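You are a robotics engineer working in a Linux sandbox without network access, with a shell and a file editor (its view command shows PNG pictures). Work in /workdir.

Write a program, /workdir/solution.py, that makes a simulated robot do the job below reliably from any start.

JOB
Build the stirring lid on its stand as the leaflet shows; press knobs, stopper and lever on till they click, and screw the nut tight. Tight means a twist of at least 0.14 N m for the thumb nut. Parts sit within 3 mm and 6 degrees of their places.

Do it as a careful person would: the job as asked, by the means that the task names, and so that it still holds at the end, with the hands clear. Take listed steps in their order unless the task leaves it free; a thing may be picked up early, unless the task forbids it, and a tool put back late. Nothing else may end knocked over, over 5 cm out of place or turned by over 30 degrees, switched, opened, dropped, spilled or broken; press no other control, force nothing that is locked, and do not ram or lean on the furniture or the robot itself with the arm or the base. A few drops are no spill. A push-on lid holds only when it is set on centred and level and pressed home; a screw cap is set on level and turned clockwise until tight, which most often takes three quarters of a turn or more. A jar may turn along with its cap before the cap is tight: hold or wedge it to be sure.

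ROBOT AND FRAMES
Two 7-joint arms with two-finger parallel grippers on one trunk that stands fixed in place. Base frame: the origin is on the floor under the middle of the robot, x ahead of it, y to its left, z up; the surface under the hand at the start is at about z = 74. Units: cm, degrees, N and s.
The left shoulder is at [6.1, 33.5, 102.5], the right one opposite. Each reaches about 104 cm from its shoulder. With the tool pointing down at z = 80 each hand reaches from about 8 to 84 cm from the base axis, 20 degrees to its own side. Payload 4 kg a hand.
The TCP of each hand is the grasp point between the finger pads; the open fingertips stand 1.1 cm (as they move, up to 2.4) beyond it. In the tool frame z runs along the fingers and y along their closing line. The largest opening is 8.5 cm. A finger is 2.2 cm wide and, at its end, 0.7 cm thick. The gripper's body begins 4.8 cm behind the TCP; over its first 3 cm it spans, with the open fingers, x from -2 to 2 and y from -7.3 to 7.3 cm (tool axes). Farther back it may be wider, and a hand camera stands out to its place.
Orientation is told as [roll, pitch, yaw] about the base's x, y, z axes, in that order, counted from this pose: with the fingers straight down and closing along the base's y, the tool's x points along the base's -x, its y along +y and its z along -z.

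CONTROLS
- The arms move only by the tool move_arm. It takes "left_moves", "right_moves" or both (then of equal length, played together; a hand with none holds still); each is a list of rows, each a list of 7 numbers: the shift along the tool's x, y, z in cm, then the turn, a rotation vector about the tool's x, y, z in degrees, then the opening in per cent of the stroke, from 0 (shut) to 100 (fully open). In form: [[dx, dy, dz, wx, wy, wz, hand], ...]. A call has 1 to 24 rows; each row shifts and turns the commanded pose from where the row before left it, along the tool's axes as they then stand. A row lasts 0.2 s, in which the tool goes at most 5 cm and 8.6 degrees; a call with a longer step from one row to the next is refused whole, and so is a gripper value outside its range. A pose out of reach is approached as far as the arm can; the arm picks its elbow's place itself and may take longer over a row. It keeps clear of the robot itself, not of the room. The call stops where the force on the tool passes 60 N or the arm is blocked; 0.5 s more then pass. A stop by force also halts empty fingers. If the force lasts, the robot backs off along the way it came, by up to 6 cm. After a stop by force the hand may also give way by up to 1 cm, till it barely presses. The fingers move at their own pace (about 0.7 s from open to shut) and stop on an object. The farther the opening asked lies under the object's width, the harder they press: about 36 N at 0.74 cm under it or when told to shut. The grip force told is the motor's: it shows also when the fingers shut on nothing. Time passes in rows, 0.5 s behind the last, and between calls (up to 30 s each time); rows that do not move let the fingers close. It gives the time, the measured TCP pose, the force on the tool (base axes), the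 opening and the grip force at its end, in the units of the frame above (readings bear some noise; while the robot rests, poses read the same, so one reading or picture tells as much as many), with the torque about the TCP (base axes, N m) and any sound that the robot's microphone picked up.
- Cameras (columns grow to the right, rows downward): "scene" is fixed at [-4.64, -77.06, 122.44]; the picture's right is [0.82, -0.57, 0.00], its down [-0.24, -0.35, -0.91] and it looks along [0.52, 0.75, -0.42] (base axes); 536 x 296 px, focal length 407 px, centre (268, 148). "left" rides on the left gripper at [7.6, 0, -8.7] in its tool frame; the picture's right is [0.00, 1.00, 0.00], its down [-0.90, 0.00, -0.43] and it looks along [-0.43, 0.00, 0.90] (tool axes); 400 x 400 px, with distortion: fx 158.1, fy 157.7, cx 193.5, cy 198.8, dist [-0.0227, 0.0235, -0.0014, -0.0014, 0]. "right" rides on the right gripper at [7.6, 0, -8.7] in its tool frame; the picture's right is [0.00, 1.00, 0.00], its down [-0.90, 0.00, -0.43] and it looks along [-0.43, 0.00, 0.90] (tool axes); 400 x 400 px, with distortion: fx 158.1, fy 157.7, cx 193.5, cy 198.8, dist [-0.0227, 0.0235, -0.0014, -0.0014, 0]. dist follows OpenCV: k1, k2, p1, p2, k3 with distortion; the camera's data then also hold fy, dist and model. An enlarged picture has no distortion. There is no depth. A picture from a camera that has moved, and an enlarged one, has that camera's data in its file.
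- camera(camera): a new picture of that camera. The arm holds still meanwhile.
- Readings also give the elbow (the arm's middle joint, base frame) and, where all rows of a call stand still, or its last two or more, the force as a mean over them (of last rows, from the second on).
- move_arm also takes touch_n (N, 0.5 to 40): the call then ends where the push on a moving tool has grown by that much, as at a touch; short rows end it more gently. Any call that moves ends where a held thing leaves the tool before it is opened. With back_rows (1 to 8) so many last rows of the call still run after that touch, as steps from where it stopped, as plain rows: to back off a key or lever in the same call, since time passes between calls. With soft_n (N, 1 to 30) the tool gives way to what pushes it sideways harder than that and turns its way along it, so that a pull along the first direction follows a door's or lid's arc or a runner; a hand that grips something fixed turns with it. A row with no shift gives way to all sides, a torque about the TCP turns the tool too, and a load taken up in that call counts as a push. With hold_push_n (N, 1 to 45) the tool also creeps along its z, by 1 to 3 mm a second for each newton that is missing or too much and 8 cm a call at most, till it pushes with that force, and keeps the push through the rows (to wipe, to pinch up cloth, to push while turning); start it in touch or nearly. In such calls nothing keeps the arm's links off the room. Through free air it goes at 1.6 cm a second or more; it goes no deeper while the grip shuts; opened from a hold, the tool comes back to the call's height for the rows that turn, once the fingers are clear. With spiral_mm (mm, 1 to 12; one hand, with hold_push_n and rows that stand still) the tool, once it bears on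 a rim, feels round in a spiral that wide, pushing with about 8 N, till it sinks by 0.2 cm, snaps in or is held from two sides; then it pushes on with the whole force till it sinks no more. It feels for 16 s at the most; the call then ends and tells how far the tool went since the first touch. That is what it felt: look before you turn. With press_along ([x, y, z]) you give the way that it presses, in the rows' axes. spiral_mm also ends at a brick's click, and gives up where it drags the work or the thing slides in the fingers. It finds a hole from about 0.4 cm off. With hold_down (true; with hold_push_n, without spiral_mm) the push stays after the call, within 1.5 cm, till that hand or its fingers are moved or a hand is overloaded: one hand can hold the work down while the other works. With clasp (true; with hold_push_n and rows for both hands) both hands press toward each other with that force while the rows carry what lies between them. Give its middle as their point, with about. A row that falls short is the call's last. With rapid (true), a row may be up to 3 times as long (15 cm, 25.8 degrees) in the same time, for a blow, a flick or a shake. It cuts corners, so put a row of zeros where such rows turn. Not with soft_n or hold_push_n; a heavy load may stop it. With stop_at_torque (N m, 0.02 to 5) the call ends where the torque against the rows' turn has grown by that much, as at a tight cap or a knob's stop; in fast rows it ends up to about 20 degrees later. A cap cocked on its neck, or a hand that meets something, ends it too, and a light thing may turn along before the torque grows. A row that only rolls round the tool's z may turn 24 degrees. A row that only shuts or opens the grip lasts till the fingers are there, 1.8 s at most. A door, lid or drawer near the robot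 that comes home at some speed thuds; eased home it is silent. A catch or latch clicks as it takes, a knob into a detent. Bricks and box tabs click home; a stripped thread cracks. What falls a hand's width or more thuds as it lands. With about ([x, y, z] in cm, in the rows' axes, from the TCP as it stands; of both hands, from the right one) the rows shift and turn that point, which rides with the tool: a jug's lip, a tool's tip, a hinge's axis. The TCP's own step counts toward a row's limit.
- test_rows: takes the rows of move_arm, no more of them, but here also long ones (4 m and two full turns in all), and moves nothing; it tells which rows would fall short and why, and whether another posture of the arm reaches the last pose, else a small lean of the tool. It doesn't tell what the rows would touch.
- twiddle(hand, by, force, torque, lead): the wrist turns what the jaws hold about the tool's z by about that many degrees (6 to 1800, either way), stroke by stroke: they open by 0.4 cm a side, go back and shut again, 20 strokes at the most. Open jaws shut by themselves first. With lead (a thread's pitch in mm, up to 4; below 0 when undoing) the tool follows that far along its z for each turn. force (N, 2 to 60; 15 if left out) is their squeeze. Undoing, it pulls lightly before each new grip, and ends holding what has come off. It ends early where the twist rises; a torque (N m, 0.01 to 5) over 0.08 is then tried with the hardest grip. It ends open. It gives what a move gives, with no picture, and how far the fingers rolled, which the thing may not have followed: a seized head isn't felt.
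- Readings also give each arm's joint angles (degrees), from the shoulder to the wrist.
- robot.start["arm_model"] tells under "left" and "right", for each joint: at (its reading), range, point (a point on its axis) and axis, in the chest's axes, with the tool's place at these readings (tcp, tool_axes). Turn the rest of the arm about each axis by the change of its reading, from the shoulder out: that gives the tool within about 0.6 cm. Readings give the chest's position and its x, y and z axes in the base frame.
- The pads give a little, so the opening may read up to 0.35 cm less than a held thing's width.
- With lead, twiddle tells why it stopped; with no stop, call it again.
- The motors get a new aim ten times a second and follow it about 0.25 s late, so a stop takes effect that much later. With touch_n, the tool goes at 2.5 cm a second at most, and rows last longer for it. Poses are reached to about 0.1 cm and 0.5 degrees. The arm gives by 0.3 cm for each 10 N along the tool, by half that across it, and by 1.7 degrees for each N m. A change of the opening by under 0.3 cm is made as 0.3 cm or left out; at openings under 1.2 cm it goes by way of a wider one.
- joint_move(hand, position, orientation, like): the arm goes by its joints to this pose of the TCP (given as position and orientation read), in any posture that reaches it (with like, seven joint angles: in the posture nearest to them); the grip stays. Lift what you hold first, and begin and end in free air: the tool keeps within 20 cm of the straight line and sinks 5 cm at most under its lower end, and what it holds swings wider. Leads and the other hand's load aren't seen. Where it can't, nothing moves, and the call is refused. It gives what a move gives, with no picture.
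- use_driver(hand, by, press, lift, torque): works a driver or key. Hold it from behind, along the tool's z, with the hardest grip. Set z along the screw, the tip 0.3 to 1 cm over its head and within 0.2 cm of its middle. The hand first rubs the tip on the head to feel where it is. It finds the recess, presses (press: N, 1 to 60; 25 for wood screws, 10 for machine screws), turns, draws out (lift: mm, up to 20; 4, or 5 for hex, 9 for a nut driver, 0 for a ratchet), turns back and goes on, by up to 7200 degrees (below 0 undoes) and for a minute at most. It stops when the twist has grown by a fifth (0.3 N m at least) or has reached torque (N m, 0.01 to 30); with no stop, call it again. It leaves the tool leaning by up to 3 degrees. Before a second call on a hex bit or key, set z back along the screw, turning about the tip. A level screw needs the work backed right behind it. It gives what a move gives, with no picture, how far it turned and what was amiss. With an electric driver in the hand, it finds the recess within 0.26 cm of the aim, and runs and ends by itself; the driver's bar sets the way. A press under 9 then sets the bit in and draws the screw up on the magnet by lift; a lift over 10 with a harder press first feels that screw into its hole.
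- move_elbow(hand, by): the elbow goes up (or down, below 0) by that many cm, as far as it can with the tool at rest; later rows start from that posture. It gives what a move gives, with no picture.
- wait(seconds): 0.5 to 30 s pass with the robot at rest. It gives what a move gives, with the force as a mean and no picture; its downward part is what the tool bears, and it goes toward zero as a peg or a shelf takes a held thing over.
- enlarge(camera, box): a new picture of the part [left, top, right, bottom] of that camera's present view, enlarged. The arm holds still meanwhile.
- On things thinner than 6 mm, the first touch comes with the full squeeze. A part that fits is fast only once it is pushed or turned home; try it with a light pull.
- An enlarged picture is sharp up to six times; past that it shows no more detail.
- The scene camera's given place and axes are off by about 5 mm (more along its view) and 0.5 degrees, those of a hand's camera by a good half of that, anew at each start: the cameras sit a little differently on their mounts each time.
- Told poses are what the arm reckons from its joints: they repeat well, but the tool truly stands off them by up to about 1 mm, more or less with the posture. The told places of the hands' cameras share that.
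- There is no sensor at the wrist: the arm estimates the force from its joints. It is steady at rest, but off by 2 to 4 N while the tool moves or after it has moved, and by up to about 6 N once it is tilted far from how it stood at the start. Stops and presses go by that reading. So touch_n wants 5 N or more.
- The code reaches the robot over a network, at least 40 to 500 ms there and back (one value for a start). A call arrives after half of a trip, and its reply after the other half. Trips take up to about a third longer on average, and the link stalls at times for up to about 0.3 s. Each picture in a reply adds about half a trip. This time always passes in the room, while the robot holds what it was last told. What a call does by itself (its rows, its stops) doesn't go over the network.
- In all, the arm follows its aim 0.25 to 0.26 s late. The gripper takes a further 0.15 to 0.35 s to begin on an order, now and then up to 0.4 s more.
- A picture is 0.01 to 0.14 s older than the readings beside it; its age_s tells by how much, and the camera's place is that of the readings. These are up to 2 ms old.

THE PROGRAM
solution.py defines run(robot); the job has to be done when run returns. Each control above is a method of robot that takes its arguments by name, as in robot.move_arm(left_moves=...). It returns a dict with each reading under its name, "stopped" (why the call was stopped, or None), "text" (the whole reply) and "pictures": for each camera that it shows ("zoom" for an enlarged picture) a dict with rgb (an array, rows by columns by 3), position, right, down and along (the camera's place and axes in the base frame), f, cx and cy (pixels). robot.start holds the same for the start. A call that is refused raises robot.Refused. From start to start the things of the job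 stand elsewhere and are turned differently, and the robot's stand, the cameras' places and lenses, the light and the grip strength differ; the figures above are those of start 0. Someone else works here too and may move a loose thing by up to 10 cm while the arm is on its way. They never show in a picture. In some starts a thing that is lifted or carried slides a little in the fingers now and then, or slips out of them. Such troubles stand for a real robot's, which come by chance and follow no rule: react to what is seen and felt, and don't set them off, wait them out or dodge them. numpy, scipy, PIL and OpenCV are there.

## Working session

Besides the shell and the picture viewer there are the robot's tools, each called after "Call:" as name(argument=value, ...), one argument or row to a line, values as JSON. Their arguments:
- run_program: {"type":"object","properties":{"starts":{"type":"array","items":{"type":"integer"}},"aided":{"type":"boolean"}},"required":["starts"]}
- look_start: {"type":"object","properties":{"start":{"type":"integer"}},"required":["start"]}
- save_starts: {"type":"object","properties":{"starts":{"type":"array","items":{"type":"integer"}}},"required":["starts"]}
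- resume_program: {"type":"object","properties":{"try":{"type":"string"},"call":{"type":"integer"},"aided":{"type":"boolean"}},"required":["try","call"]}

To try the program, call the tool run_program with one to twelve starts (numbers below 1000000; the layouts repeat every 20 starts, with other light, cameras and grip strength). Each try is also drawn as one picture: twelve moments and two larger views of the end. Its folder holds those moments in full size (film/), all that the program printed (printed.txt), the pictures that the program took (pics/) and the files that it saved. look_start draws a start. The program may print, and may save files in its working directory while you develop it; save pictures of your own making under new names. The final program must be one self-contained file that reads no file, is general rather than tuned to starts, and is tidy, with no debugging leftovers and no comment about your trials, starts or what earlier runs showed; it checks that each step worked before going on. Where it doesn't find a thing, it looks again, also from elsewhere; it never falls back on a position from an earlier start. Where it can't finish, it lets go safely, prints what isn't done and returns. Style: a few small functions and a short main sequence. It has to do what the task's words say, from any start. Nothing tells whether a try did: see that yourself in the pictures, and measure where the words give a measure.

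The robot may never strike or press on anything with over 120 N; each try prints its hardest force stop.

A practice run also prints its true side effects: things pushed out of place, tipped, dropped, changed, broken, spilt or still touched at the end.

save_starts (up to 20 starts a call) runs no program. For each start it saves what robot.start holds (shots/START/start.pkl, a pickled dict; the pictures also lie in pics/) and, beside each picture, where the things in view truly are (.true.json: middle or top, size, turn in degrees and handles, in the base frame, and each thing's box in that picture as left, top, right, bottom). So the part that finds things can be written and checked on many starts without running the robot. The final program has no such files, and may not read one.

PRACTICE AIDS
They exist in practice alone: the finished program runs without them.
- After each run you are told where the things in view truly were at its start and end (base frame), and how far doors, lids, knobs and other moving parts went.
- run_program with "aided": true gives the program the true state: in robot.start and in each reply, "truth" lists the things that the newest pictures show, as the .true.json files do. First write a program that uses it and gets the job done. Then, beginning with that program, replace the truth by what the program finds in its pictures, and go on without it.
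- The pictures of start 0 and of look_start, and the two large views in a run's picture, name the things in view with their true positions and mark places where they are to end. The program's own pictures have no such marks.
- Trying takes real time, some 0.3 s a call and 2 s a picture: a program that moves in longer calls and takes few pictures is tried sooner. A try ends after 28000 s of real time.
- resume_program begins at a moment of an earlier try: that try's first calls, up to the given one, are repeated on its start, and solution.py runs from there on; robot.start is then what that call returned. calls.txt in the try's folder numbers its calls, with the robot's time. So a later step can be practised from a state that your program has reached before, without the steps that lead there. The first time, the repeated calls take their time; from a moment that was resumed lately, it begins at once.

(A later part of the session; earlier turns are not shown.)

```bash
cd /workdir && cat src/e_parts.py src/f_find.py
```

```text
# ------------------------------------------------------------------------------------------ parts

class Kind:
    """What is known of a sort of thing: its shape, its symmetry, how it may lie and where to hold it.

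    A grip is (middle, closing axis, width, half sizes of the touched patch); the first is the best.
    `rests` are the tilts in which it lies on a flat top, upright first; `leans` are others it may have.
    `stands` are the tilts in which the hand may set it down.
    `hole` says that only a blind hole in its underside tells its two ends apart.
    `contrast` is how well its colour stands out from the table's.
    """

    def __init__(self, name, shape, spins=1, flips=False, rests=(), leans=(), stands=(), grips=(), hole=False,
                 contrast=1.0):
        self.name, self.shape, self.grips, self.hole, self.contrast = name, shape, grips, hole, contrast
        self.round = spins > 4
        self.rests, self.leans = [np.eye(4), *rests], list(leans)
        self.stands = stands or self.rests
        self.flip = shift(z=shape.corners[:, 2].max() + shape.corners[:, 2].min()) @ turn(X, 180)
        self.symmetries = np.array([turn(Z, 360 * spin / spins) @ flip for spin in range(spins)
                                    for flip in [np.eye(4), self.flip][:1 + flips]])

    def nearest(self, pose, other):
        """Of all poses that look like one pose, that which is turned least from another."""
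        alike = pose @ self.symmetries
        pose = alike[(alike[:, :3, :3] * other[:3, :3]).sum(axis=(1, 2)).argmax()]
        return pose @ turn(Z, difference(pose, other)[5] * self.round)


def turned(name, pieces, width, band, flips=False, hole=False, **looks):
    """A round part, held by a band of its side or from end to end."""
    shape = Shape(pieces, 0.1, **looks)
    height, (low, high) = 2 * shape.middle[2], band
    return Kind(name, shape, 24, flips, hole=hole, rests=[turn(Y, tilt) for tilt in (90, 180)[:2 - flips]],
                leans=[turn(Y, tilt) for tilt in (45, 135)[:2 - flips]],
                stands=[turn(Y, tilt) for tilt in ((0, 15, 30, 90) if width > 0.85 * height else (0, 90))],
                grips=[((0, 0, (low + high) / 2), Y, width, (0, 0, (high - low) / 2)),
                       ((0, 0, height / 2), Z, height, (width / 4, width / 4, 0))])


def pin(colour, radius, bottom, top, at=(0, 0)):
    return lathe(colour, (radius, bottom), (radius, top - 0.12), (radius - 0.08, top), at=at, sides=16)


def radial_grips(heights, width, half, yaws=range(0, 180, 30)):
    return [((0, 0, height), turn(Z, yaw)[:3, 1], width, (0, 0, half)) for height in heights for yaw in yaws]


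PAIR = (-1, 1)
SIDES = [turn(X, 90), turn(X, -90), turn(X, 180)]
KNOB_PINS = [(3.0, 3.8), (-3.0, 3.8), (-3.0, -3.8), (3.0, -3.8)]
PADDLE_HOLDER = (7.7, -4.97)

STAND = Kind("stand", Shape([
    block("slate", (-7.24, 9.72), (-6.98, 6.98), (0, 1.0), 0.06), *hoop("white", 5.02, 5.75, 8.13, 8.15),
    *[block("yellow", (6.3, 7.28), (1.24 * side, 1.8 * side), (8.15, 8.9)) for side in PAIR],
    block("", (6.3, 7.28), (-1.8, 1.8), (1.0, 8.15)), rod("", 1.0, 1.0, 2.9, sides=12),
    *[block("", (2.3 * side, 3.3 * side), (-0.8, 0.8), (1.0, 4.2)) for side in PAIR],
    *[rod("", 0.3, 1.0, 7.6, (3.8 * x, 3.8 * y), 8) for x in PAIR for y in PAIR]], 0.4, creases=False))
SMALL_BOARD = Kind("board of small parts", Shape([
    block("wood", (-10.95, 10.95), (-10.95, 10.95), (0, 1.2), 0.05), rod("dark", 0.75, 1.2, 1.95, (3.46, -7.8), 16),
    *[rod("", 0.25, 1.2, 2.05, (-7.53, y), 12) for y in (-7.8, -2.6, 2.6, 7.8)],
    rod("", 0.36, 1.2, 2.4, (-2.03, 2.6), 12), rod("", 0.26, 1.2, 2.25, (-2.03, -2.6), 12),
    block("", (1.96, 4.96), (7.2, 8.4), (1.2, 1.9)), block("", (7.77, 9.15), (-5, -4), (1.2, 2.4))],
    0.5, creases=False))
LARGE_BOARD = Kind("board of large parts", Shape([
    block("wood", (-12.7, 12.7), (-11.45, 11.45), (0, 1.2), 0.05), rod("dark", 0.88, 1.2, 3.25, PADDLE_HOLDER, 16),
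    *[block("", (5.0, 10.4), (y - 0.3, y + 0.3), (1.2, 2.0)) for y in (3.45, 8.25)]], 0.5, creases=False))
LEAFLET = Kind("leaflet", Shape([block("white", (0, 0.3), (-21.3, 21.3), (z, z + 2)).moved(turn(Y, 29))
                                 for z in range(0, 34, 2)], 1.5, creases=False))

PADDLE = Kind("paddle", Shape([
    block("steel", (-3.58, 3.58), (-0.15, 0.15), (2.35, 5.2), 0.05), rod("steel", 0.6, 2.4, 5.7, sides=16),
    lathe("steel", (0.4, 12.6), (0.4, 13.3), (0.3, 13.5), sides=16), rod("", 0.39, 0, 12.7, sides=16)],
    0.15, sheen=0.3), spins=2, contrast=0.6,
    rests=[turn(X, 91.5)], stands=[turn(X, 90) @ turn(Z, roll) for roll in (0, 20, -20)],
    grips=radial_grips([11.6], 0.8, 1.5) + radial_grips([7.8, 0.9], 0.8, 0.8, range(50, 131, 10)))
LID = Kind("lid", Shape([
    rod("white", 5.9, 0.7, 1.3, sides=48), block("white", (5.7, 11.2), (-1.1, 1.1), (0.8, 1.8), 0.1),
    rod("white", 1.1, 1.2, 2.1), rod("white", 0.7, 1.2, 2.1, (0, 3.6), 24), rod("", 4.95, 0, 0.7),
    *[pin("white", 0.3, 1.2, 2.3, at) for at in KNOB_PINS], pin("white", 0.35, 1.2, 2.5, (4.6, 0)),
    pin("white", 0.25, 1.7, 2.8, (9.2, 0)), block("dark", (-5.2, -3.2), (-1, 1), (1.89, 1.9)),
    block("", (-5.7, -2.5), (-1.5, 1.5), (1.2, 1.5)),
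    *[block("", (-5.75, -2.45), (1.5 * side, 1.78 * side), (1.2, 2.3)) for side in PAIR],
    *[block("", (1.55 * side - 4.1, 1.75 * side - 4.1), (-1.4, 1.4), (1.2, 2.1)) for side in PAIR]], 0.2),
    grips=radial_grips([1.7], 2.2, 0.4) + [((9.8, 0, 1.3), Y, 2.2, (1.0, 0, 0.4))])
KNOB = turned("knob", [lathe("blue", (0.79, 0.53), (0.79, 1.73), (0.58, 1.95)), rod("blue", 0.755, 0, 0.7)],
              1.5, (0.2, 1.75), hole=True)
STOPPER = turned("stopper", [lathe("white", (0.655, 0.75), (0.655, 2.07), (0.53, 2.18)),
                             lathe("white", (0.29, 0), (0.38, 0.16), (0.38, 0.75))], 1.3, (0.8, 2.05))
SHUTTER = Kind("shutter", Shape([
    block("dark", (-1.5, 1.5), (-1.4, 1.4), (0, 0.3)), block("dark", (-0.83, 0.83), (-0.58, 0.58), (0.2, 1.6)),
    pin("dark", 0.24, 1.5, 2.5)], 0.12), spins=2, rests=[turn(X, 119), turn(Y, 121)], leans=[turn(X, 60), turn(Y, 60)],
    stands=[IDENTITY, turn(X, 35), turn(Y, 35), turn(X, 119), turn(Y, 121)],
    grips=[((0, 0, 1.0), Y, 1.2, (0.8, 0, 0.55)), ((0, 0, 1.0), X, 1.7, (0, 0.55, 0.55)),
           ((0, 0, 0.15), Y, 2.8, (1.2, 0, 0.15)), ((0, 0, 0.15), X, 3.0, (0, 1.2, 0.15))])
SHORT_SPRING = turned("short spring", [rod("gold coil", 0.46, 0.02, 1.13)], 1.0, (0.05, 1.1), flips=True, creases=False)
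LEVER = Kind("lever", Shape([
    rod("red", 0.8, 0, 2.2), pin("red", 0.245, 2.1, 3.0), block("red", (0.5, 2.37), (-0.69, 0.69), (1.21, 2.08), 0.06),
    block("red", (2.25, 5.78), (-0.88, 0.88), (1.84, 2.38), 0.06)], 0.15),
    rests=[turn(Y, 20.3), *SIDES[:2]], leans=SIDES[2:], stands=[turn(Y, 10), *SIDES[:2]],
    grips=[((0, 0, 1.2), Y, 1.6, (0, 0, 0.95)), ((2.5, 0, 1.8), X, 6.6, (0, 0.3, 0.5))])
SEAL = turned("seal", [rod("orange", 0.96, 0, 0.8)], 1.9, (0, 0.8), flips=True)
LONG_SPRING = turned("long spring", [rod("steel coil", 0.64, 0.08, 1.72), rod("", 0.1, 0, 1.8, sides=4)],
                     1.4, (0.1, 1.7), flips=True, creases=False)
LINK = Kind("link frame", Shape([
    *[rod("yellow", 0.66, 0, 0.7, (4.35 * end, 0), 24) for end in PAIR],
    *[beam("yellow", (3.95 * x, 0.41 * y), (2.2 * x, 1.9 * y), 0.38, 0, 0.68) for x in PAIR for y in PAIR],
    *[beam("yellow", (-2.2, 1.9 * y), (2.2, 1.9 * y), 0.38, 0, 0.68) for y in PAIR]], 0.25),
    spins=2, flips=True, leans=SIDES[:1], grips=[((0, 0, 0.35), Y, 4.2, (1.5, 0, 0.35))])
WASHER = turned("washer", [rod("brass", 1.06, 0, 0.4)], 2.1, (0, 0.4), flips=True, sheen=0.55)
BAR = Kind("drive bar", Shape([
    rod("green", 0.9, 0, 1.0), block("green", (-2.96, 2.96), (-0.37, 0.37), (0.01, 0.99))], 0.15),
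    spins=2, flips=True, leans=SIDES[:1], stands=[IDENTITY, turn(X, 40)],
    grips=[((0, 0, 0.5), Y, 1.8, (0, 0, 0.5)), ((0, 0, 0.5), X, 6.0, (0, 0.35, 0.45))])
NUT = turned("thumb nut", [lathe("dark", (1.19, 0), (1.22, 1.5), (0.85, 1.68))], 2.4, (0.1, 1.5), hole=True, sheen=0.55)

FIXTURES = [STAND, SMALL_BOARD, LARGE_BOARD, LEAFLET]
LOW_PARTS = [SHUTTER, SHORT_SPRING, WASHER, BAR]
PLAINEST_FIRST = [LID, LINK, PADDLE, LEVER, BAR, KNOB, SEAL, WASHER, SHUTTER, NUT, STOPPER, LONG_SPRING, SHORT_SPRING]

# The leaflet's steps in their order: a part, what it goes on, its pose there, and how far it slides down to it.
Seat = collections.namedtuple("Seat", "kind base pose lead click", defaults=[False])
SEATS = [
    Seat(PADDLE, STAND, shift(z=1.0), 1.9),
    Seat(LID, STAND, shift(z=7.48), 7.0),
    *[Seat(KNOB, LID, shift(*at, 1.3), 1.0, click=True) for at in KNOB_PINS],
    Seat(STOPPER, LID, shift(0, 3.6, 1.35), 0.75, click=True),
    Seat(SHUTTER, LID, shift(-4.1, 0, 1.9), 0.4),
    Seat(SHORT_SPRING, LID, shift(9.2, 0, 1.8), 1.0),
    Seat(LEVER, LID, shift(4.6, 0, 1.3), 1.2, click=True),
    Seat(SEAL, LID, shift(z=2.1), 4.9),
    Seat(LONG_SPRING, LID, shift(z=2.9), 4.1),
    Seat(LINK, LID, shift(0.25, 0, 3.5), 0.9),
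    Seat(WASHER, LID, shift(z=4.7), 2.3),
    Seat(BAR, LID, shift(z=5.1), 1.9),
    Seat(NUT, LID, shift(z=6.1), 0.9)]


class Thing:
    """A thing on the table and where it was last seen."""

    def __init__(self, kind, pose=None):
        self.kind, self.shape, self.pose = kind, kind.shape, pose
        self.fitted = False

    @property
    def middle(self):
        return apply(self.pose, self.shape.middle)


def hand_boxes(width):
    """Boxes round the gripper in the tool frame: the fingertips, the knuckles, and all that is behind them."""
    half, tip = width / 2, fingertip(width)
    tips = [((-1.1, half, tip - 3.75), (1.1, half + 0.68, tip)),
            ((-0.8, half, tip - 3.75), (0.8, half + 1.35, tip - 0.45))]
    knuckles = [((-1.95, half + 0.3, tip - 7.0), (1.95, half + 3.3, tip - 3.7))]
    rest = [((-2.0, 0, -10.0), (2.0, 7.3, -4.5)), ((-5.2, 0, -13.0), (3.8, 3.8, -7.9)),
            ((3.8, 0, -11.7), (10.2, 2.0, -7.9)), ((-4.5, 0, -17.0), (8.3, 4.5, -13.0)),
            ((-4.7, 0, -37.0), (4.7, 4.7, -17.0))]
    return np.array(tips), np.array(knuckles), np.array(rest)


@functools.cache
def hand_points(width):
    """Points over the surfaces of the fingertips, of the knuckles and of the rest of the hand."""
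    def cover(boxes, spacing):
        found = []
        for low, high in boxes:
            axes = [np.linspace(a, b, int((b - a) / spacing) + 2) for a, b in zip(low, high)]
            grid = np.stack(np.meshgrid(*axes), axis=-1).reshape(-1, 3)
            found.append(grid[((grid == low) | (grid == high)).any(axis=1)])
        return np.vstack(found + [points * [1, -1, 1] for points in found])

    return [cover(boxes, spacing) for boxes, spacing in zip(hand_boxes(width), (0.45, 0.9, 2.2))]


class Relief:
    """How high things stand over each spot of the table, as they are and widened by three margins."""

    CORNER, CELL, SIZE = np.array([5.0, -90.0]), 0.1, (1900, 950)
    EXACT, TIGHT, EASY, LOOSE = range(4)

    def __init__(self, things, table):
        exact = np.full(self.SIZE, table, np.float32)
        pieces = [apply(thing.pose, piece.corners) for thing in things for piece in thing.shape.pieces]
        for corners in sorted(pieces, key=lambda corners: corners[:, 2].max()):
            cells = (16 * (corners[:, :2] - self.CORNER) / self.CELL).astype(np.int32)
            cv2.fillConvexPoly(exact, cv2.convexHull(cells), float(corners[:, 2].max()), cv2.LINE_4, 4)
        self.maps = [exact, *[cv2.dilate(exact, margin) for margin in (disc(3), disc(9), np.ones((23, 23)))]]

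    def height(self, points, margin):
        cells = np.rint((points[..., :2] - self.CORNER) / self.CELL).astype(int)
        rows, columns = np.clip(cells[..., 1], 0, self.SIZE[0] - 1), np.clip(cells[..., 0], 0, self.SIZE[1] - 1)
        return self.maps[margin][rows, columns]

    def gaps(self, tools, points, margin):
        """For each pose of the tool, how far the lowest of its points is above what lies under it."""
        spread = points @ tools[:, :3, :3].transpose(0, 2, 1) + tools[:, None, :3, 3]
        return (spread[..., 2] - self.height(spread, margin)).min(axis=1)


# ---------------------------------------------------------------------------------- telling things

CROSS = 0.5 * np.array([0 * X, X, -X, Y, -Y])


def candidates(kind, views, level, blockers=()):
    """Places where the pictures show a patch of a kind's colour and about its size."""
    colour = kind.shape.colours[0]
    own = np.vstack([piece.corners for piece in kind.shape.pieces if piece.colour == colour])
    radius = np.sort(np.ptp(own, axis=0))[1] / 2
    found = []
    for view in views:
        eye = view.camera[:3, 3]
        shrink = min(4 * (eye[2] - level) / (radius * view.focal), 1.0)
        like = cv2.resize(view.likeness(colour), None, fx=shrink, fy=shrink, interpolation=cv2.INTER_AREA)
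        blob = cv2.GaussianBlur(like, (0, 0), 2.5) - cv2.GaussianBlur(like, (0, 0), 6.0)
        for row, column in np.argwhere((blob == cv2.dilate(blob, np.ones((7, 7)))) & (blob > 0.06)):
            ray = view.ray((np.array([column, row]) + 0.5) / shrink - 0.5)
            point = eye + ray * (level - eye[2]) / ray[2]
            if ray[2] < -0.4 and view.shows(point + CROSS, blockers).sum() > 3:
                found.append((blob[row, column], point))
    places = []
    for _, point in sorted(found, key=lambda pair: -pair[0]):
        if all(np.linalg.norm(point - other) > max(radius, 1.0) for other in places):
            places.append(point)
    return places


def attitudes(kind, tilt):
    """A tilt turned to every heading that makes a difference."""
    if kind.round and abs(tilt[2, 2]) > 0.99:
        return [tilt]
    return [turn(Z, yaw) @ tilt for yaw in range(0, 360, 15 if kind.shape.radius < 4 else 6)]


def hole_shows(kind, pose, views, blockers):
    """Evidence that the end which the pose takes for the underside has the hole; the other end is evenly lit."""
    rings = [radius * turn(Z, yaw)[:3, 0] for radius in (0.18, 0.31, 0.4, 0.47) for yaw in range(0, 360, 20)]
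    evidence = 0.0
    for view, (sign, end) in itertools.product(views, ((1, pose), (-1, pose @ kind.flip))):
        points = apply(end, np.multiply(rings, kind.shape.corners[:, 0].max()))
        if angle(view.camera[:3, 3] - end[:3, 3], -end[:3, 2]) < 57 and view.shows(points, blockers).all():
            evidence += sign * np.clip(shades(view, points[None]).std() - 0.23, -0.15, 0.15)
    return evidence


def seated(kind, pose, views, relief, blockers):
    """Fits a thing without changing its tilt, set down on the top that it is nearest to."""
    pose, _ = fit(kind.shape, pose, views, LEVEL, reach=0.5, blockers=blockers)
    corners = apply(pose, kind.shape.corners)
    foot = corners[:, 2].min()
    drops = relief.height(corners[corners[:, 2] < foot + 0.05], Relief.EXACT) - foot
    drop = drops[abs(drops).argmin()]
    if abs(drop) > 0.35:
        return pose, fit(kind.shape, pose, views, LEVEL, reach=0.2, blockers=blockers)[1] - 0.15
    return fit(kind.shape, shift(z=drop) @ pose, views, SLIDING, reach=0.2, blockers=blockers)


def distinct(ranks, count):
    """The best few of some scored poses that are turned well away from one another."""
    chosen = []
    for score, pose in ranks:
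        if len(chosen) < count and all(np.linalg.norm(difference(pose, other)[3:]) > 40 for _, other in chosen):
            chosen.append((score, pose))
    return chosen


def stripes(views, point):
    """How much fine texture the pictures show at a point, which tells a steel coil from a white stopper."""
    ticks = np.arange(-0.42, 0.43, 0.06)
    grid = np.stack(np.meshgrid(ticks, ticks, 0), axis=-1)[:, :, 0]
    patches = [shades(view, point + grid @ view.camera[:3, :3].T) for view in views]
    return np.mean([np.std(patch - cv2.GaussianBlur(patch, (0, 0), 2)) for patch in patches])


def shaft_shows(pose, views):
    """How well the pictures show steel where a paddle that lies would have its shaft; an upright one is a mirror."""
    points = apply(pose, [[(x, 0, z) for z in np.arange(6.5, 12.5, 0.5)] for x in (-0.4, -0.2, 0, 0.2, 0.4)])
    steel = np.mean([sample(view.likeness("steel"), view.project(points)).max(axis=0) for view in views])
    return 1.0 if pose[2, 2] > 0.7 else ramp(steel, 0.3, 0.8)


def recognise(kind, middle, views, relief, blockers):
    """The likeliest pose of a thing of this kind near a point, and how well it explains the pictures."""
    ranked = [match(kind.shape, attitudes(kind, tilt), middle, views,
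                    slack=max(1.5, 2.5 * np.linalg.norm(tilt[:2, :3] @ kind.shape.patch)))
              for tilt in kind.rests + kind.leans]
    best = max(ranks[0][0] for ranks in ranked)
    if best < 0.3 * kind.contrast:
        return ranked[0][0][1], 0.0
    tried = []
    for number, ranks in enumerate(ranked):
        for score, pose in distinct(ranks, 1 if kind.round else 4):
            if score < 0.85 * best:
                continue
            if number < len(kind.rests):
                tried.append(seated(kind, pose, views, relief, blockers))
            pose, share = fit(kind.shape, pose, views, blockers=blockers)
            tried.append((pose, share - 0.12))
    if kind is PADDLE:
        ends_swapped = max(tried, key=lambda pair: pair[1])[0] @ shift(z=7.55) @ turn(Y, 180)
        pose, share = fit(kind.shape, ends_swapped, views, blockers=blockers)
        tried = [(pose, share * shaft_shows(pose, views)) for pose, share in [*tried, (pose, share - 0.12)]]
    pose, share = max(tried, key=lambda pair: pair[1])
    if kind in (STOPPER, LONG_SPRING):
        share *= ramp(stripes(views, apply(pose, kind.shape.middle)), 0.18 if kind is STOPPER else 0.05, 0.11)
    return pose, share * ramp(best / kind.contrast, 0.2, 0.6)
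```

```bash
cd /workdir && cat src/g_move.py src/h_survey.py
```

```text
# ------------------------------------------------------------------------------------ moving about

TOOL_TURNS = np.array([turn(Z, yaw) @ turn(Y, pitch) @ DOWN
                       for yaw in range(0, 360, 15) for pitch in (0, -15, 15, -30, 30)])


class Bench:
    """The two arms, and what is known of the things on the table."""

    def __init__(self, robot):
        readings = dict(robot.start)
        self.arms = [Arm(robot, side, readings) for side in ("left", "right")]
        self.table, self.unseen = 74.0, 15.0
        self.things, self.reliefs = [], {}

    def seat_pose(self, seat):
        return self.one(seat.base).pose @ seat.pose

    def all(self, kind):
        return [thing for thing in self.things if thing.kind is kind]

    def one(self, kind):
        return self.all(kind)[0]

    def around(self, *without):
        return [thing for thing in self.things if thing.pose is not None and thing not in without]

    def loose(self):
        return [thing for thing in self.around() if thing.kind not in FIXTURES and not thing.fitted]

    def blockers(self, *without):
        held = [(arm.held.shape, arm.pose @ arm.hold) for arm in self.arms if arm.held and arm.held not in without]
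        return [(thing.shape, thing.pose) for thing in self.around(*without)] + held

    def relief(self, *without):
        """The heights of all but some things; until the parts are known, room is kept for the tallest."""
        things = self.around(*without)
        key = (self.table + self.unseen, *[thing.pose.tobytes() for thing in things])
        if key not in self.reliefs:
            self.reliefs = {key: Relief(things, key[0])}
        return self.reliefs[key]

    def headroom(self, arm, tools):
        """How far the hand and its load stay over everything, at each of some poses."""
        points = [*hand_points(round(arm.width, 1))]
        if arm.held:
            points.append(apply(arm.hold, arm.held.shape.corners[::3]))
        return self.relief().gaps(np.asarray(tools), np.vstack(points), Relief.LOOSE)


def raised(pose, height):
    return shift(z=height) @ pose


def park(bench, arm):
    """Brings a hand high up on its own side."""
    home = np.array([38, 46 * arm.outward, bench.table + 38])
    if np.linalg.norm(arm.pose[:3, 3] - home) > 3:
        poses = [shift(*home) @ turn(Z, yaw) @ DOWN for yaw in range(0, 360, 20)]
        go(bench, arm, min(filter(arm.posture, poses), key=lambda pose: arm.posture(pose)[1]))


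def gets_to(bench, arm, goal):
    """Brings a hand to a pose, with the other one out of the way; tells if it got there."""
    park(bench, bench.arms[arm is bench.arms[0]])
    if go(bench, arm, goal):
        return True
    park(bench, arm)
    if go(bench, arm, goal):
        return True
    arm.shunned.append(goal)
    return False


def travel(bench, arm, goal):
    if not gets_to(bench, arm, goal):
        raise Trouble("the hand does not get to a pose")


def clear_lifts(bench, arm, pose):
    """The heights over a pose that a hand can reach and at which it is clear of everything."""
    return [lift for lift in (0, 1.5, 3, 5, 8, 11, 15, 20, 26)
            if bench.headroom(arm, [raised(pose, lift)])[0] > 1.2 and (not lift or arm.posture(raised(pose, lift)))]


def go(bench, arm, goal, straight=False):
    """Rises as far as the way needs, crosses over, and comes straight down on the goal; tells if it got there."""
    now, final = arm.pose, arm.posture(goal)
    if final is None:
        return False
    cross = cross_straight if straight or abs(final[0] - arm.reading("joint angles")).max() < 35 else cross_by_joints
    lifts = itertools.product(clear_lifts(bench, arm, now), clear_lifts(bench, arm, goal))
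    for up, over in sorted(lifts, key=sum):
        if cross(bench, arm, raised(now, up), raised(goal, over), goal):
            miss = difference(arm.pose, goal)
            return np.linalg.norm(miss[:3]) < 0.5 and np.linalg.norm(miss[3:]) < 3
    return False


def cross_straight(bench, arm, up, over, goal):
    """Goes up, over and down to a goal in straight lines; tells whether that way was clear."""
    way = difference(up, over)
    if bench.headroom(arm, [stepped(up, way * share) for share in np.linspace(0, 1, 30)]).min() < 1.0:
        return False
    arm.move(*[corner for corner, end in ((up, arm.pose), (over, goal)) if distance(corner, end) > 0.2], goal)
    return True


def cross_by_joints(bench, arm, up, over, goal):
    """Goes up, swings over by the joints in short stages, and comes down; tells whether that way was clear."""
    first, last = arm.kinematics.follow(arm.reading("joint angles"), up), arm.posture(over)[0]
    room = bench.headroom(arm, [arm.kinematics.pose(joints) for joints in np.linspace(first, last, 40)])
    if room.min() < 1.0 or room[8:-8].min() < 2.0:
        return False
    if distance(arm.pose, up) > 0.2:
        arm.move(up)
    first = arm.reading("joint angles")
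    stages = int((abs(last - first) / [45, 45, 45, 45, 45, 45, 110]).max()) + 1
    try:
        for joints in np.linspace(first, last, stages + 1)[1:-1]:
            arm.swing_to(arm.kinematics.pose(joints), joints)
        arm.swing_to(over, last)
        arm.move(goal)
    except Refusal:
        go(bench, arm, goal, straight=True)
    return True


def viewpoint(bench, arm, target, direction, span, yaw=None):
    """The handiest clear pose in which the camera looks at a target from a direction, or None."""
    direction = unit(np.array(direction, float))
    sights = -direction @ TOOL_TURNS[:, :3, :3]
    ahead, aside = np.degrees([np.arctan2(-sights[:, 0], sights[:, 2]), np.arcsin(sights[:, 1])])
    options = []
    for tool in TOOL_TURNS[(ahead > -10) & (ahead < 27) & (abs(aside) < 35)]:
        turning = np.linalg.norm(difference(arm.pose, tool)[3:] if yaw is None else wrapped(heading(-tool[:3, 0]) - yaw))
        for extra in (0, 3, 6, 10):
            pose = placed(tool, target + (span + extra) * direction - tool[:3, :3] @ CAMERA[:3, 3])
            options.append((turning / 50 + angle(tool[:3, 2], -Z) / 25 + extra / 3, pose))
    best = np.inf, None
    for cost, pose in sorted(options, key=lambda option: option[0]):
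        posture = cost < best[0] and bench.headroom(arm, [pose])[0] > 1.5 and arm.posture(pose)
        if posture and cost + posture[1] < best[0]:
            best = cost + posture[1], pose
    return best[1]


def look_from(bench, arm, target, radius, directions, span):
    """Pictures of a target from those of the directions that the hand can take."""
    views = []
    for direction in directions:
        pose = viewpoint(bench, arm, target, direction, span)
        if pose is not None and gets_to(bench, arm, pose):
            views.append(arm.look(target, radius))
    return views


# --------------------------------------------------------------------------------------- surveying

# Places to search from: how far ahead of the stand, and how far to its left.
LOOKOUTS = [(-10, -16), (-10, -32), (-10, 16), (-10, 32), (-16, -8), (-4, -44), (-16, -44), (-16, 8), (-4, 44), (-4, -2)]
# Heights over the table at which a part may lie: on a board, on the lid, and on the tip of the shaft.
FLOORS = (1.0, 9.2, 13.8)


def camera_over(bench, x, y, height, yaw=0.0):
    """The pose of a hand, fingers down, that has its camera at a height over a spot of the table."""
    return shift(x, y, bench.table + height) @ turn(Z, yaw) @ DOWN @ shift(*-CAMERA[:3, 3])


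def oblongs(view, colour, level, size):
    """Poses of the patches of a colour, at a height, that have about the size of an oblong."""
    ticks = np.arange(15, 80, 0.25), np.arange(-70, 70, 0.25)
    grid = np.stack(np.meshgrid(*ticks, level, indexing="ij"), axis=-1)[:, :, 0]
    mask = (sample(view.likeness(colour), view.project(grid)) > 0.4) & view.shows(grid, through_fingers=True)
    mask = cv2.morphologyEx(mask.astype(np.uint8), cv2.MORPH_OPEN, np.ones((3, 3)))
    for gap in (1, 7):
        closed = cv2.morphologyEx(mask, cv2.MORPH_CLOSE, np.ones((gap, gap)))
        for contour in cv2.findContours(closed, cv2.RETR_EXTERNAL, cv2.CHAIN_APPROX_SIMPLE)[0]:
            middle, sides, yaw = cv2.minAreaRect(grid[contour[:, 0, 1], contour[:, 0, 0], :2].astype(np.float32))
            for quarter in range(4):
                if abs(np.roll(sides, quarter) - size).max() < 2.6:
                    yield shift(*middle) @ turn(Z, yaw + 90 * quarter)


def find_fixture(bench, kind, views, skew=180):
    """Finds the stand or a board by the slab that it has on the table, turned no more than so far."""
    slab = kind.shape.pieces[0]
    low, high = slab.corners.min(axis=0), slab.corners.max(axis=0)
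    found = [(IDENTITY, 0.0)]
    for view in views:
        for pose in oblongs(view, slab.colour, bench.table + high[2], (high - low)[:2]):
            pose = pose @ shift(*-(low + high)[:2] / 2, bench.table)
            if abs(heading(pose[:3, 0])) <= skew:
                found.append(fit(kind.shape, pose, views, np.multiply(SLIDING, 2), None, 1.5, bench.blockers()))
    pose, share = max(found, key=lambda pair: pair[1])
    if share > 0.45:
        bench.things.append(Thing(kind, pose))
    return share > 0.45


def find_leaflet(bench, views):
    """Finds the leaflet behind the stand, so that the hands keep off it."""
    behind = shift(*bench.one(STAND).pose[:3, 3]) @ shift(11.5)
    tries = [fit(LEAFLET.shape, behind @ shift(y=aside) @ turn(Z, yaw), views, (3, 3, 0.001, 0.01, 0.01, 8), reach=2.0)
             for aside in (-6, -3, 0, 3, 6) for yaw in (-5, 5)]
    bench.things = [thing for thing in bench.things if thing.kind is not LEAFLET]
    bench.things.append(Thing(LEAFLET, max(tries, key=lambda pair: pair[1])[0]))


def find_stand(bench):
    """Looks for the stand from one place after another."""
    for arm, x, y in zip(bench.arms * 2, (40, 40, 32, 32), (8, -5, 22, -20)):
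        gets_to(bench, arm, camera_over(bench, x, y, 45))
        view = arm.panorama()
        if find_fixture(bench, STAND, [view]):
            return find_leaflet(bench, [view])
    raise Trouble("the stand is not to be seen")


def fingertip_views(bench, arm):
    """Pictures of those fingertips that stand out against the bare table."""
    eye, found = (arm.pose @ CAMERA)[:3, 3], []
    for tip in apply(arm.pose, [(1, 4.5 * side, 0) for side in PAIR]):
        behind = eye + (tip - eye) * (bench.table - eye[2]) / (tip[2] - eye[2])
        ahead, aside, _ = behind - bench.one(STAND).pose[:3, 3]
        if -21 < ahead < 8 and abs(aside) > 13:
            found.append(arm.look(tip, 1))
    return found


def calibrate(bench, arm):
    """Finds how a camera sits on its hand, and its colour cast, from pictures of the stand and of the fingers."""
    stand = bench.one(STAND)
    target, views, tips = apply(stand.pose, [0, 0, 4]), [], []
    for yaw, *lean in ((0, 0, -0.5), (0, 0, 0.5), (45, -0.5, 0), (90, -0.3, 0), (165, 0.1, 0), (270, -0.3, 0.1)):
        pose = viewpoint(bench, arm, target, (*lean, 1), 25, yaw * arm.outward)
        if pose is not None and gets_to(bench, arm, pose):
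            views.append(arm.look(target, 12))
            tips += fingertip_views(bench, arm)
    if len(views) < 3 or fit_mount(arm, stand, views, tips) < 0.3:
        raise Trouble(f"the {arm.side} camera does not make out the stand")


def fit_mount(arm, stand, views, tips):
    """Lays the stand and the fingers on the pictures by moving the camera on its hand; gives the share that agrees."""
    first, step = stand.pose, np.zeros(15)
    plate = apply(first, [[(x, y, 1.0) for x in np.linspace(-6, 9, 12) for y in (-6, 6)]])
    colour = np.median(np.hstack([sample(view.smooth, view.project(plate)) for view in views])[0], axis=0)
    arm.balance = np.array([0.92, 1.0, 1.065]) * colour[1] / colour
    for extra, rise, reach in (([], 0.05, 1.2), ([], 0.05, 0.6), (tips, 0.15, 0.25), (tips, 0.15, 0.2)):
        def place(step):
            arm.skew = turn(step[12:])
            arm.mount = stepped(inverse(CAMERA) @ arm.skew @ CAMERA, step[:6])
            return [stepped(first, step[6:12])] * len(views) + [view.tool for view in extra]

        sightings = [(STAND.shape, view) for view in views] + [(fingers(view.width), view) for view in extra]
        spread = (0.25, 0.25, 0.4, 0.3, 0.3, 0.3, 1, 1, rise, 0.01, 0.01, 5, 0.15, 0.15, 0.4)
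        step, share = adjust(sightings, place, spread, reach, step=step)
    stand.pose = place(step)[0]
    return share


def overlook(bench, arm, offsets, height):
    """Panoramas of an arm's side of the table, from places ahead of the stand and outward of it."""
    views, (x, y) = [], bench.one(STAND).pose[:2, 3]
    for ahead, outward in offsets:
        for yaw in (0, 15, -15, 30, -30):
            pose = camera_over(bench, x + ahead, y + outward * arm.outward, height, yaw)
            if arm.posture(pose) and bench.headroom(arm, [pose])[0] > 1.5 and gets_to(bench, arm, pose):
                views.append(arm.panorama())
                break
    return views


def taken(bench, point):
    """Whether a point is off the table, or filled by the leaflet or by a part that is already known."""
    behind = apply(inverse(bench.one(LEAFLET).pose), point)
    if behind[0] < -42 or abs(behind[1]) > 58 or behind[0] > (0.5 * behind[2] if abs(behind[1]) < 22 else 12):
        return True
    parts = bench.loose() + [thing for thing in bench.around(*bench.all(PADDLE)) if thing.fitted]
    return any(piece.holds(apply(inverse(thing.pose), point), 0.3) for thing in parts for piece in thing.shape.pieces)


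def sightings(bench, kind, views, floor):
    """Yields the pose and the share of each likely sight of a kind of part that lies about as high as a floor."""
    rise, blockers = kind.shape.patch * Z, bench.blockers(*bench.all(SMALL_BOARD), *bench.all(LARGE_BOARD))
    level = floor + kind.shape.middle[2] + rise[2]
    spots = [(point, point - rise) for point in candidates(kind, views, level, blockers)]
    if kind is PADDLE:
        in_holder = [apply(board.pose, (*PADDLE_HOLDER, 8.0)) for board in bench.all(LARGE_BOARD)]
        spots = [(point, point) for point in in_holder + candidates(kind, views, floor, blockers)[:4]] + spots
    for point, middle in itertools.islice((spot for spot in spots if not taken(bench, spot[0])), 8):
        seeing = sorted((view for view in views if view.shows(point[None])[0]),
                        key=lambda view: angle(view.camera[:3, 3] - point, Z))
        if seeing:
            pose, share = recognise(kind, middle, seeing[:2], bench.relief(), bench.blockers())
            yield pose, share * (apply(pose, kind.shape.corners)[:, 2].min() > bench.table - 1.0)


def take_stock(bench, views, kinds, floor):
    """Looks through panoramas for the parts whose places are not known."""
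    for kind in kinds:
        wanted, doubtful = [thing for thing in bench.all(kind) if thing.pose is None], []
        for pose, share in sightings(bench, kind, views, floor) if wanted else ():
            if share < 0.55:
                doubtful.append((pose, share))
            elif not taken(bench, apply(pose, kind.shape.middle)):
                wanted.pop().pose = pose
            if not wanted:
                break
        for pose, share in sorted(doubtful, key=lambda pair: -pair[1]):
            if wanted and share > 0.3 and not taken(bench, apply(pose, kind.shape.middle)):
                wanted.pop().pose = pose


def overview(bench, arm):
    """Panoramas of all that lies on an arm's side of the stand, from higher up on the side of the large parts."""
    return overlook(bench, arm, ((-10, 16), (-10, 32)), 35 + 5 * arm.outward)


def survey(bench):
    """Finds the stand, sets the cameras right by it, and finds the boards, the leaflet and the parts."""
    find_stand(bench)
    views = []
    for arm, board in zip(bench.arms, (LARGE_BOARD, SMALL_BOARD)):
        calibrate(bench, arm)
        bench.table = bench.one(STAND).pose[2, 3]
        side = overview(bench, arm)
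        if not find_fixture(bench, board, side, 45):
            find_fixture(bench, board, overlook(bench, arm, ((-14, 22), (-4, 28)), 45), 45)
        views += side
    find_leaflet(bench, views)
    bench.things += [Thing(seat.kind) for seat in SEATS]
    bench.unseen = 0.0
    take_stock(bench, views, PLAINEST_FIRST, bench.table + FLOORS[0])


def restock(bench):
    """Looks over the table again for loose parts that have been moved."""
    views = [view for arm in bench.arms for view in overview(bench, arm)]
    doubted = {thing: thing.pose for thing in bench.loose()
               if fit(thing.shape, thing.pose, views, SLIDING, blockers=bench.blockers(thing))[1] < 0.3}
    for thing in doubted:
        thing.pose = None
    take_stock(bench, views, PLAINEST_FIRST, bench.table + FLOORS[0])
    for thing, pose in doubted.items():
        if thing.pose is None and not taken(bench, apply(pose, thing.shape.middle)):
            thing.pose = pose


def search(bench, thing):
    """Looks for a part near where it was, all over the table and on the stand; yields whenever it seems found."""
    x, y = bench.one(STAND).pose[:2, 3]
    near = [] if thing.pose is None else [(min(thing.middle[0] - x - 4, -4), thing.middle[1] - y)]
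    for ahead, aside in near + LOOKOUTS:
        thing.pose = None
        for arm in sorted(bench.arms, key=lambda arm: -arm.outward * (y + aside)):
            views = overlook(bench, arm, [(ahead, (aside + side) * arm.outward) for side in (-6, 6)], 32)
            if len(views) == 2:
                for floor in FLOORS if abs(aside) < 8 else FLOORS[:1]:
                    take_stock(bench, views, [thing.kind], bench.table + floor)
                break
        if thing.pose is not None:
            yield
    thing.pose = None


def look_round(bench, arm, thing):
    """Close pictures of a part from several sides; none if the hand does not get to two of them."""
    radius, span = thing.shape.radius + 2.0, 17 + thing.shape.radius
    views = look_from(bench, arm, thing.middle, radius, [(-0.1, 0.6, 1), (-0.55, 0, 1), (-0.1, -0.6, 1)], span)
    if len(views) < 2:
        views += look_from(bench, arm, thing.middle, radius, [(0, 0, 1), (0.4, 0, 1)], span)
    return views if len(views) > 1 else []


def examine(bench, arm, thing):
    """Finds just how a loose part lies; tells whether it is still there."""
    kind, views = thing.kind, look_round(bench, arm, thing)
    if not views:
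        return False
    pose, share = recognise(kind, thing.middle, views, bench.relief(thing), bench.blockers(thing))
    if share < (0.58 if kind is LID else 0.35):
        return False
    thing.pose = pose
    if kind.hole and not hole_is_down(bench, arm, thing, views):
        thing.pose = pose @ kind.flip
    return True


def hole_is_down(bench, arm, thing, views):
    """Looks at the ends of a part until it is plain whether the hole is in the end taken for its underside."""
    axis = unit(thing.pose[:3, 2] * [1, 1, 0])
    for side, veer in itertools.product((0, 25, -25), (0, 180)):
        evidence = hole_shows(thing.kind, thing.pose, views, bench.blockers(thing))
        if abs(evidence) > 0.1:
            break
        views = views + look_from(bench, arm, thing.middle, 2.0, [apply(turn(Z, side + veer), axis) + 0.9 * Z], 18)
    return evidence > 0
```

```bash
cd /workdir && cat src/i_plan.py
```

```text
# --------------------------------------------------------------------------------------- planning

Reach = collections.namedtuple("Reach", "cost part opening")
Plan = collections.namedtuple("Plan", "cost arm grasp width start end play", defaults=[0.45])


@functools.cache
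def grasps(kind):
    """All ways to lay the pads on a kind of part: poses of the tool in its frame, widths, and how poor each hold is."""
    grid = np.array(list(itertools.product((-0.8, -0.4, 0, 0.4, 0.8), repeat=3)))
    depths = [*np.arange(-0.3, 0.75, 0.1), 0.14, 1.0, 1.5]
    beyond, aside = np.array(list(itertools.product(depths, np.arange(-0.9, 1, 0.15)))).T
    tools, widths, costs = [], [], []
    for (middle, axis, width, half), side, pitch in itertools.product(kind.grips, (0, 180), range(0, 360, 15)):
        facing = shift(*middle) @ swing(Y, axis) @ turn(Z, side) @ turn(Y, pitch)
        patch = (grid * half) @ facing[:3, :3]
        inside = np.minimum(1.1 - abs(patch[:, :1] - aside), beyond - patch[:, 2:])
        covered, deepest = np.mean(inside > 0, axis=0), inside.max(axis=0)
        cost = 2 * (1 - covered) + 1.5 * np.clip(0.7 - deepest, 0, None) + 0.4 * abs(aside) + 0.05 * beyond
        good = (covered > 0.35) & (deepest > 0.28)
        moved = np.repeat(facing[None], good.sum(), axis=0)
        moved[:, :3, 3] = apply(facing, np.column_stack([aside, 0 * aside, beyond - fingertip(width)])[good])
        tools.append(moved)
        widths.append(np.full(len(moved), width))
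        off_best = 0.8 * (width != kind.grips[0][2]) + 0.3 * np.linalg.norm(np.subtract(middle, kind.grips[0][0]))
        costs.append(cost[good] + off_best)
    return np.concatenate(tools), np.concatenate(widths), np.concatenate(costs)


def openings(kind, grasp, width):
    """The openings from which the hand can close on a part and meet it nowhere else, each with a penalty."""
    points = apply(inverse(grasp), np.vstack([kind.shape.corners, kind.shape.skin]))
    points[:, 1] = abs(points[:, 1])
    for opening, penalty in ((width + 1.2, 0.0), (max(width + 0.6, 1.4), 0.5)):
        boxes = np.vstack([*hand_boxes(width + 0.25), *hand_boxes(opening)])
        if not ((points[:, None] > boxes[:, 0] - 0.07) & (points[:, None] < boxes[:, 1] + 0.07)).all(axis=2).any():
            yield opening, penalty


def tilt_costs(parts, tools, limit, scale):
    """For each grasp on each pose of a part: the cost of the hand's lean, if it closes about level."""
    ups = parts[:, 2, :3].T
    tilt, slope = np.degrees(np.arccos(np.clip(-tools[:, :3, 2] @ ups, -1, 1))), abs(tools[:, :3, 1] @ ups)
    return np.where((tilt < limit) & (slope < 0.22), (tilt / scale) ** 2 + 8 * slope, np.inf)


def clear_reaches(relief, kind, parts, costs, grasp, width):
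    """Those poses of a part in which the hand has room to close on it, the cheapest first.

    For a low part the fingertips, whose corners are rounded, may at a price come all but down on the top it lies on.
    """
    parts, costs = parts[np.isfinite(costs)], costs[np.isfinite(costs)]
    tools, found = parts @ grasp, []
    under = relief.gaps(tools, hand_points(width)[0], Relief.EXACT)
    least = np.tile([0.1, 0.3, 0.8], (len(tools), 1))
    if kind in LOW_PARTS:
        least[:, 0] = 0.03 - 0.5 * (abs(tools[:, 2, 0]) + abs(tools[:, 2, 2]) - 1)
    for opening, penalty in openings(kind, grasp, width) if (under > least[:, 0]).any() else ():
        hand, clear = hand_points(round(opening, 1)), under > least[:, 0]
        for points, margin, gap in zip(hand, (Relief.TIGHT, Relief.EASY, Relief.LOOSE), least.T):
            clear[clear] = relief.gaps(tools[clear], points, margin) > gap[clear]
        cramped = sum(relief.gaps(tools[clear], hand[0], margin) < 0.1 for margin in (Relief.EASY, Relief.LOOSE))
        totals = costs[clear] + penalty + np.array([0, 0.15, 1.2])[cramped] + 3.0 * (under[clear] < 0.1)
        found += [Reach(cost, part, opening) for cost, part in zip(totals, parts[clear])]
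    return sorted(found, key=lambda reach: reach.cost)


def handiest(arm, reaches, grasp, lift, known):
    """The reach that suits an arm best, with the cost of its posture added."""
    best = Reach(np.inf, None, None)
    for reach in reaches:
        if reach.cost >= best.cost:
            break
        tool = reach.part @ grasp
        key = (arm.side, *np.rint(tool[:3, :3] * 20).flat, *np.rint(tool[:3, 3] / 2))
        if key not in known:
            postures = [arm.posture(tool), arm.posture(raised(tool, lift))]
            known[key] = 0.4 * max(posture[1] for posture in postures) if all(postures) else np.inf
        best = min(best, reach._replace(cost=reach.cost + known[key]), key=lambda reach: reach.cost)
    return best


def plan_move(bench, thing, goals, lean, lift, centred=False, stand_in=None):
    """The best way to take a part to one of some poses, with the hand leaning no more than so far there, or None."""
    kind, pose, relief = (stand_in or thing).kind, (stand_in or thing).pose, bench.relief(thing)
    tools, widths, costs = grasps(kind)
    if centred:
        costs = np.where(np.linalg.norm(tools[:, :2, 3], axis=1) < 0.01, costs, np.inf)
    if kind.round and abs(pose[2, 2]) < 0.999:
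        pose = pose @ turn(Z, heading(pose[2, :2]))
    starts, ends = pose @ kind.symmetries, np.concatenate([goal @ kind.symmetries for goal in goals])
    axes = tools[:, :3, :3].round(3).reshape(-1, 9)
    _, first, facing = np.unique(axes, axis=0, return_index=True, return_inverse=True)
    taking, leaving = tilt_costs(starts, tools[first], 68, 45), tilt_costs(ends, tools[first], lean, 0.6 * lean)
    bounds = costs + (taking.min(axis=1) + leaving.min(axis=1))[facing]
    best, known, patience = Plan(np.inf, *[None] * 5), {}, 80
    for n in np.argsort(bounds):
        if bounds[n] >= best.cost or patience == 0:
            break
        takes = clear_reaches(relief, kind, starts, taking[facing[n]], tools[n], widths[n])
        leaves = takes and clear_reaches(relief, kind, ends, leaving[facing[n]], tools[n], widths[n])
        for arm in bench.arms if leaves else ():
            start, end = handiest(arm, takes, tools[n], 4.0, known), handiest(arm, leaves, tools[n], lift, known)
            if costs[n] + start.cost + end.cost < best.cost:
                best = Plan(costs[n] + start.cost + end.cost, arm, tools[n], widths[n], start, end)
        patience -= bool(leaves and best.arm)
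    return best if best.arm else None


def plan_seating(bench, thing, seat):
    """A way to take a part as it lies straight to its seat, or None; the nut is held on the hand's own axis."""
    lean = {NUT: 5, PADDLE: 48}.get(thing.kind, 22)
    return plan_move(bench, thing, [bench.seat_pose(seat)], lean, seat.lead + 2.5, centred=thing.kind is NUT)


def free_spots(bench, thing):
    """Places on the bare table in front of the stand with the most room round them."""
    spots = bench.one(STAND).pose[:3, 3] + [(ahead, aside, 0) for ahead in (-13.5, -17) for aside in (0, 4, -4, 8)]
    round_about = np.array([(x, y, 0) for x in np.arange(-5, 5.1) for y in np.arange(-5, 5.1)])
    filled = bench.relief(thing).height(spots[:, None] + round_about, Relief.LOOSE) > bench.table + 0.3
    room = np.where(filled, np.linalg.norm(round_about, axis=1), 5.0).min(axis=1).clip(None, 5.0)
    return spots[np.argsort(-room, kind="stable")[:3]]


def foot(shape, pose):
    """The point under a thing's middle that is as low as its lowest corner."""
    return np.r_[apply(pose, shape.middle)[:2], apply(pose, shape.corners)[:, 2].min()]


def stances(kind):
    """Groups of ways to set a part down, the handiest first: upright, or else with its top toward the robot."""
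    lengthwise, any_way = (0, 30, 150, 180, 210, 330), range(0, 360, 30)
    for tilt in (tilt for tilt in kind.stands if tilt[2, 2] > 0.5):
        for yaws in ([[0] if tilt[2, 2] > 0.99 else any_way] if kind.round else [lengthwise, any_way]):
            yield [turn(Z, yaw) @ tilt for yaw in yaws]
    for yaws in ((165, 180, 195), any_way):
        yield [turn(Z, yaw - heading(tilt[:3, 2])) @ tilt for tilt in kind.stands if tilt[2, 2] < 0.5 for yaw in yaws]


def plan_regrasp(bench, thing):
    """A way to set a part down on the bare table for a better hold, or None."""
    kind, spots = thing.kind, free_spots(bench, thing)
    for turns, spot in itertools.product(filter(None, stances(kind)), spots):
        goals = [placed(pose, spot - foot(kind.shape, pose)) for pose in turns]
        plan = plan_move(bench, thing, goals, 68, 3.0)
        if plan:
            return plan
    return None


def plan_rough(bench, thing):
    """A way to pinch a part anyhow and bring it into the open, where it lies too cramped for a proper hold."""
    base = foot(thing.shape, thing.pose)
    corners = apply(thing.pose, thing.shape.corners) - base
    radius, height = np.linalg.norm(corners[:, :2], axis=1).max(), corners[:, 2].max()
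    lump = Thing(turned(thing.kind.name, [rod("white", radius, 0, height)], 2 * radius, (0, height)), shift(*base))
    goals = [shift(*spot) for spot in free_spots(bench, thing)]
    plan = radius < 3.6 and plan_move(bench, thing, goals, 40, 3.0, stand_in=lump)
    if not plan:
        raise Trouble(f"the {thing.kind.name} lies where it cannot be taken")
    own = inverse(plan.start.part) @ thing.pose
    return plan._replace(grasp=inverse(own) @ plan.grasp, play=2 * radius - 0.5,
                         start=plan.start._replace(part=thing.pose), end=plan.end._replace(part=plan.end.part @ own))
```

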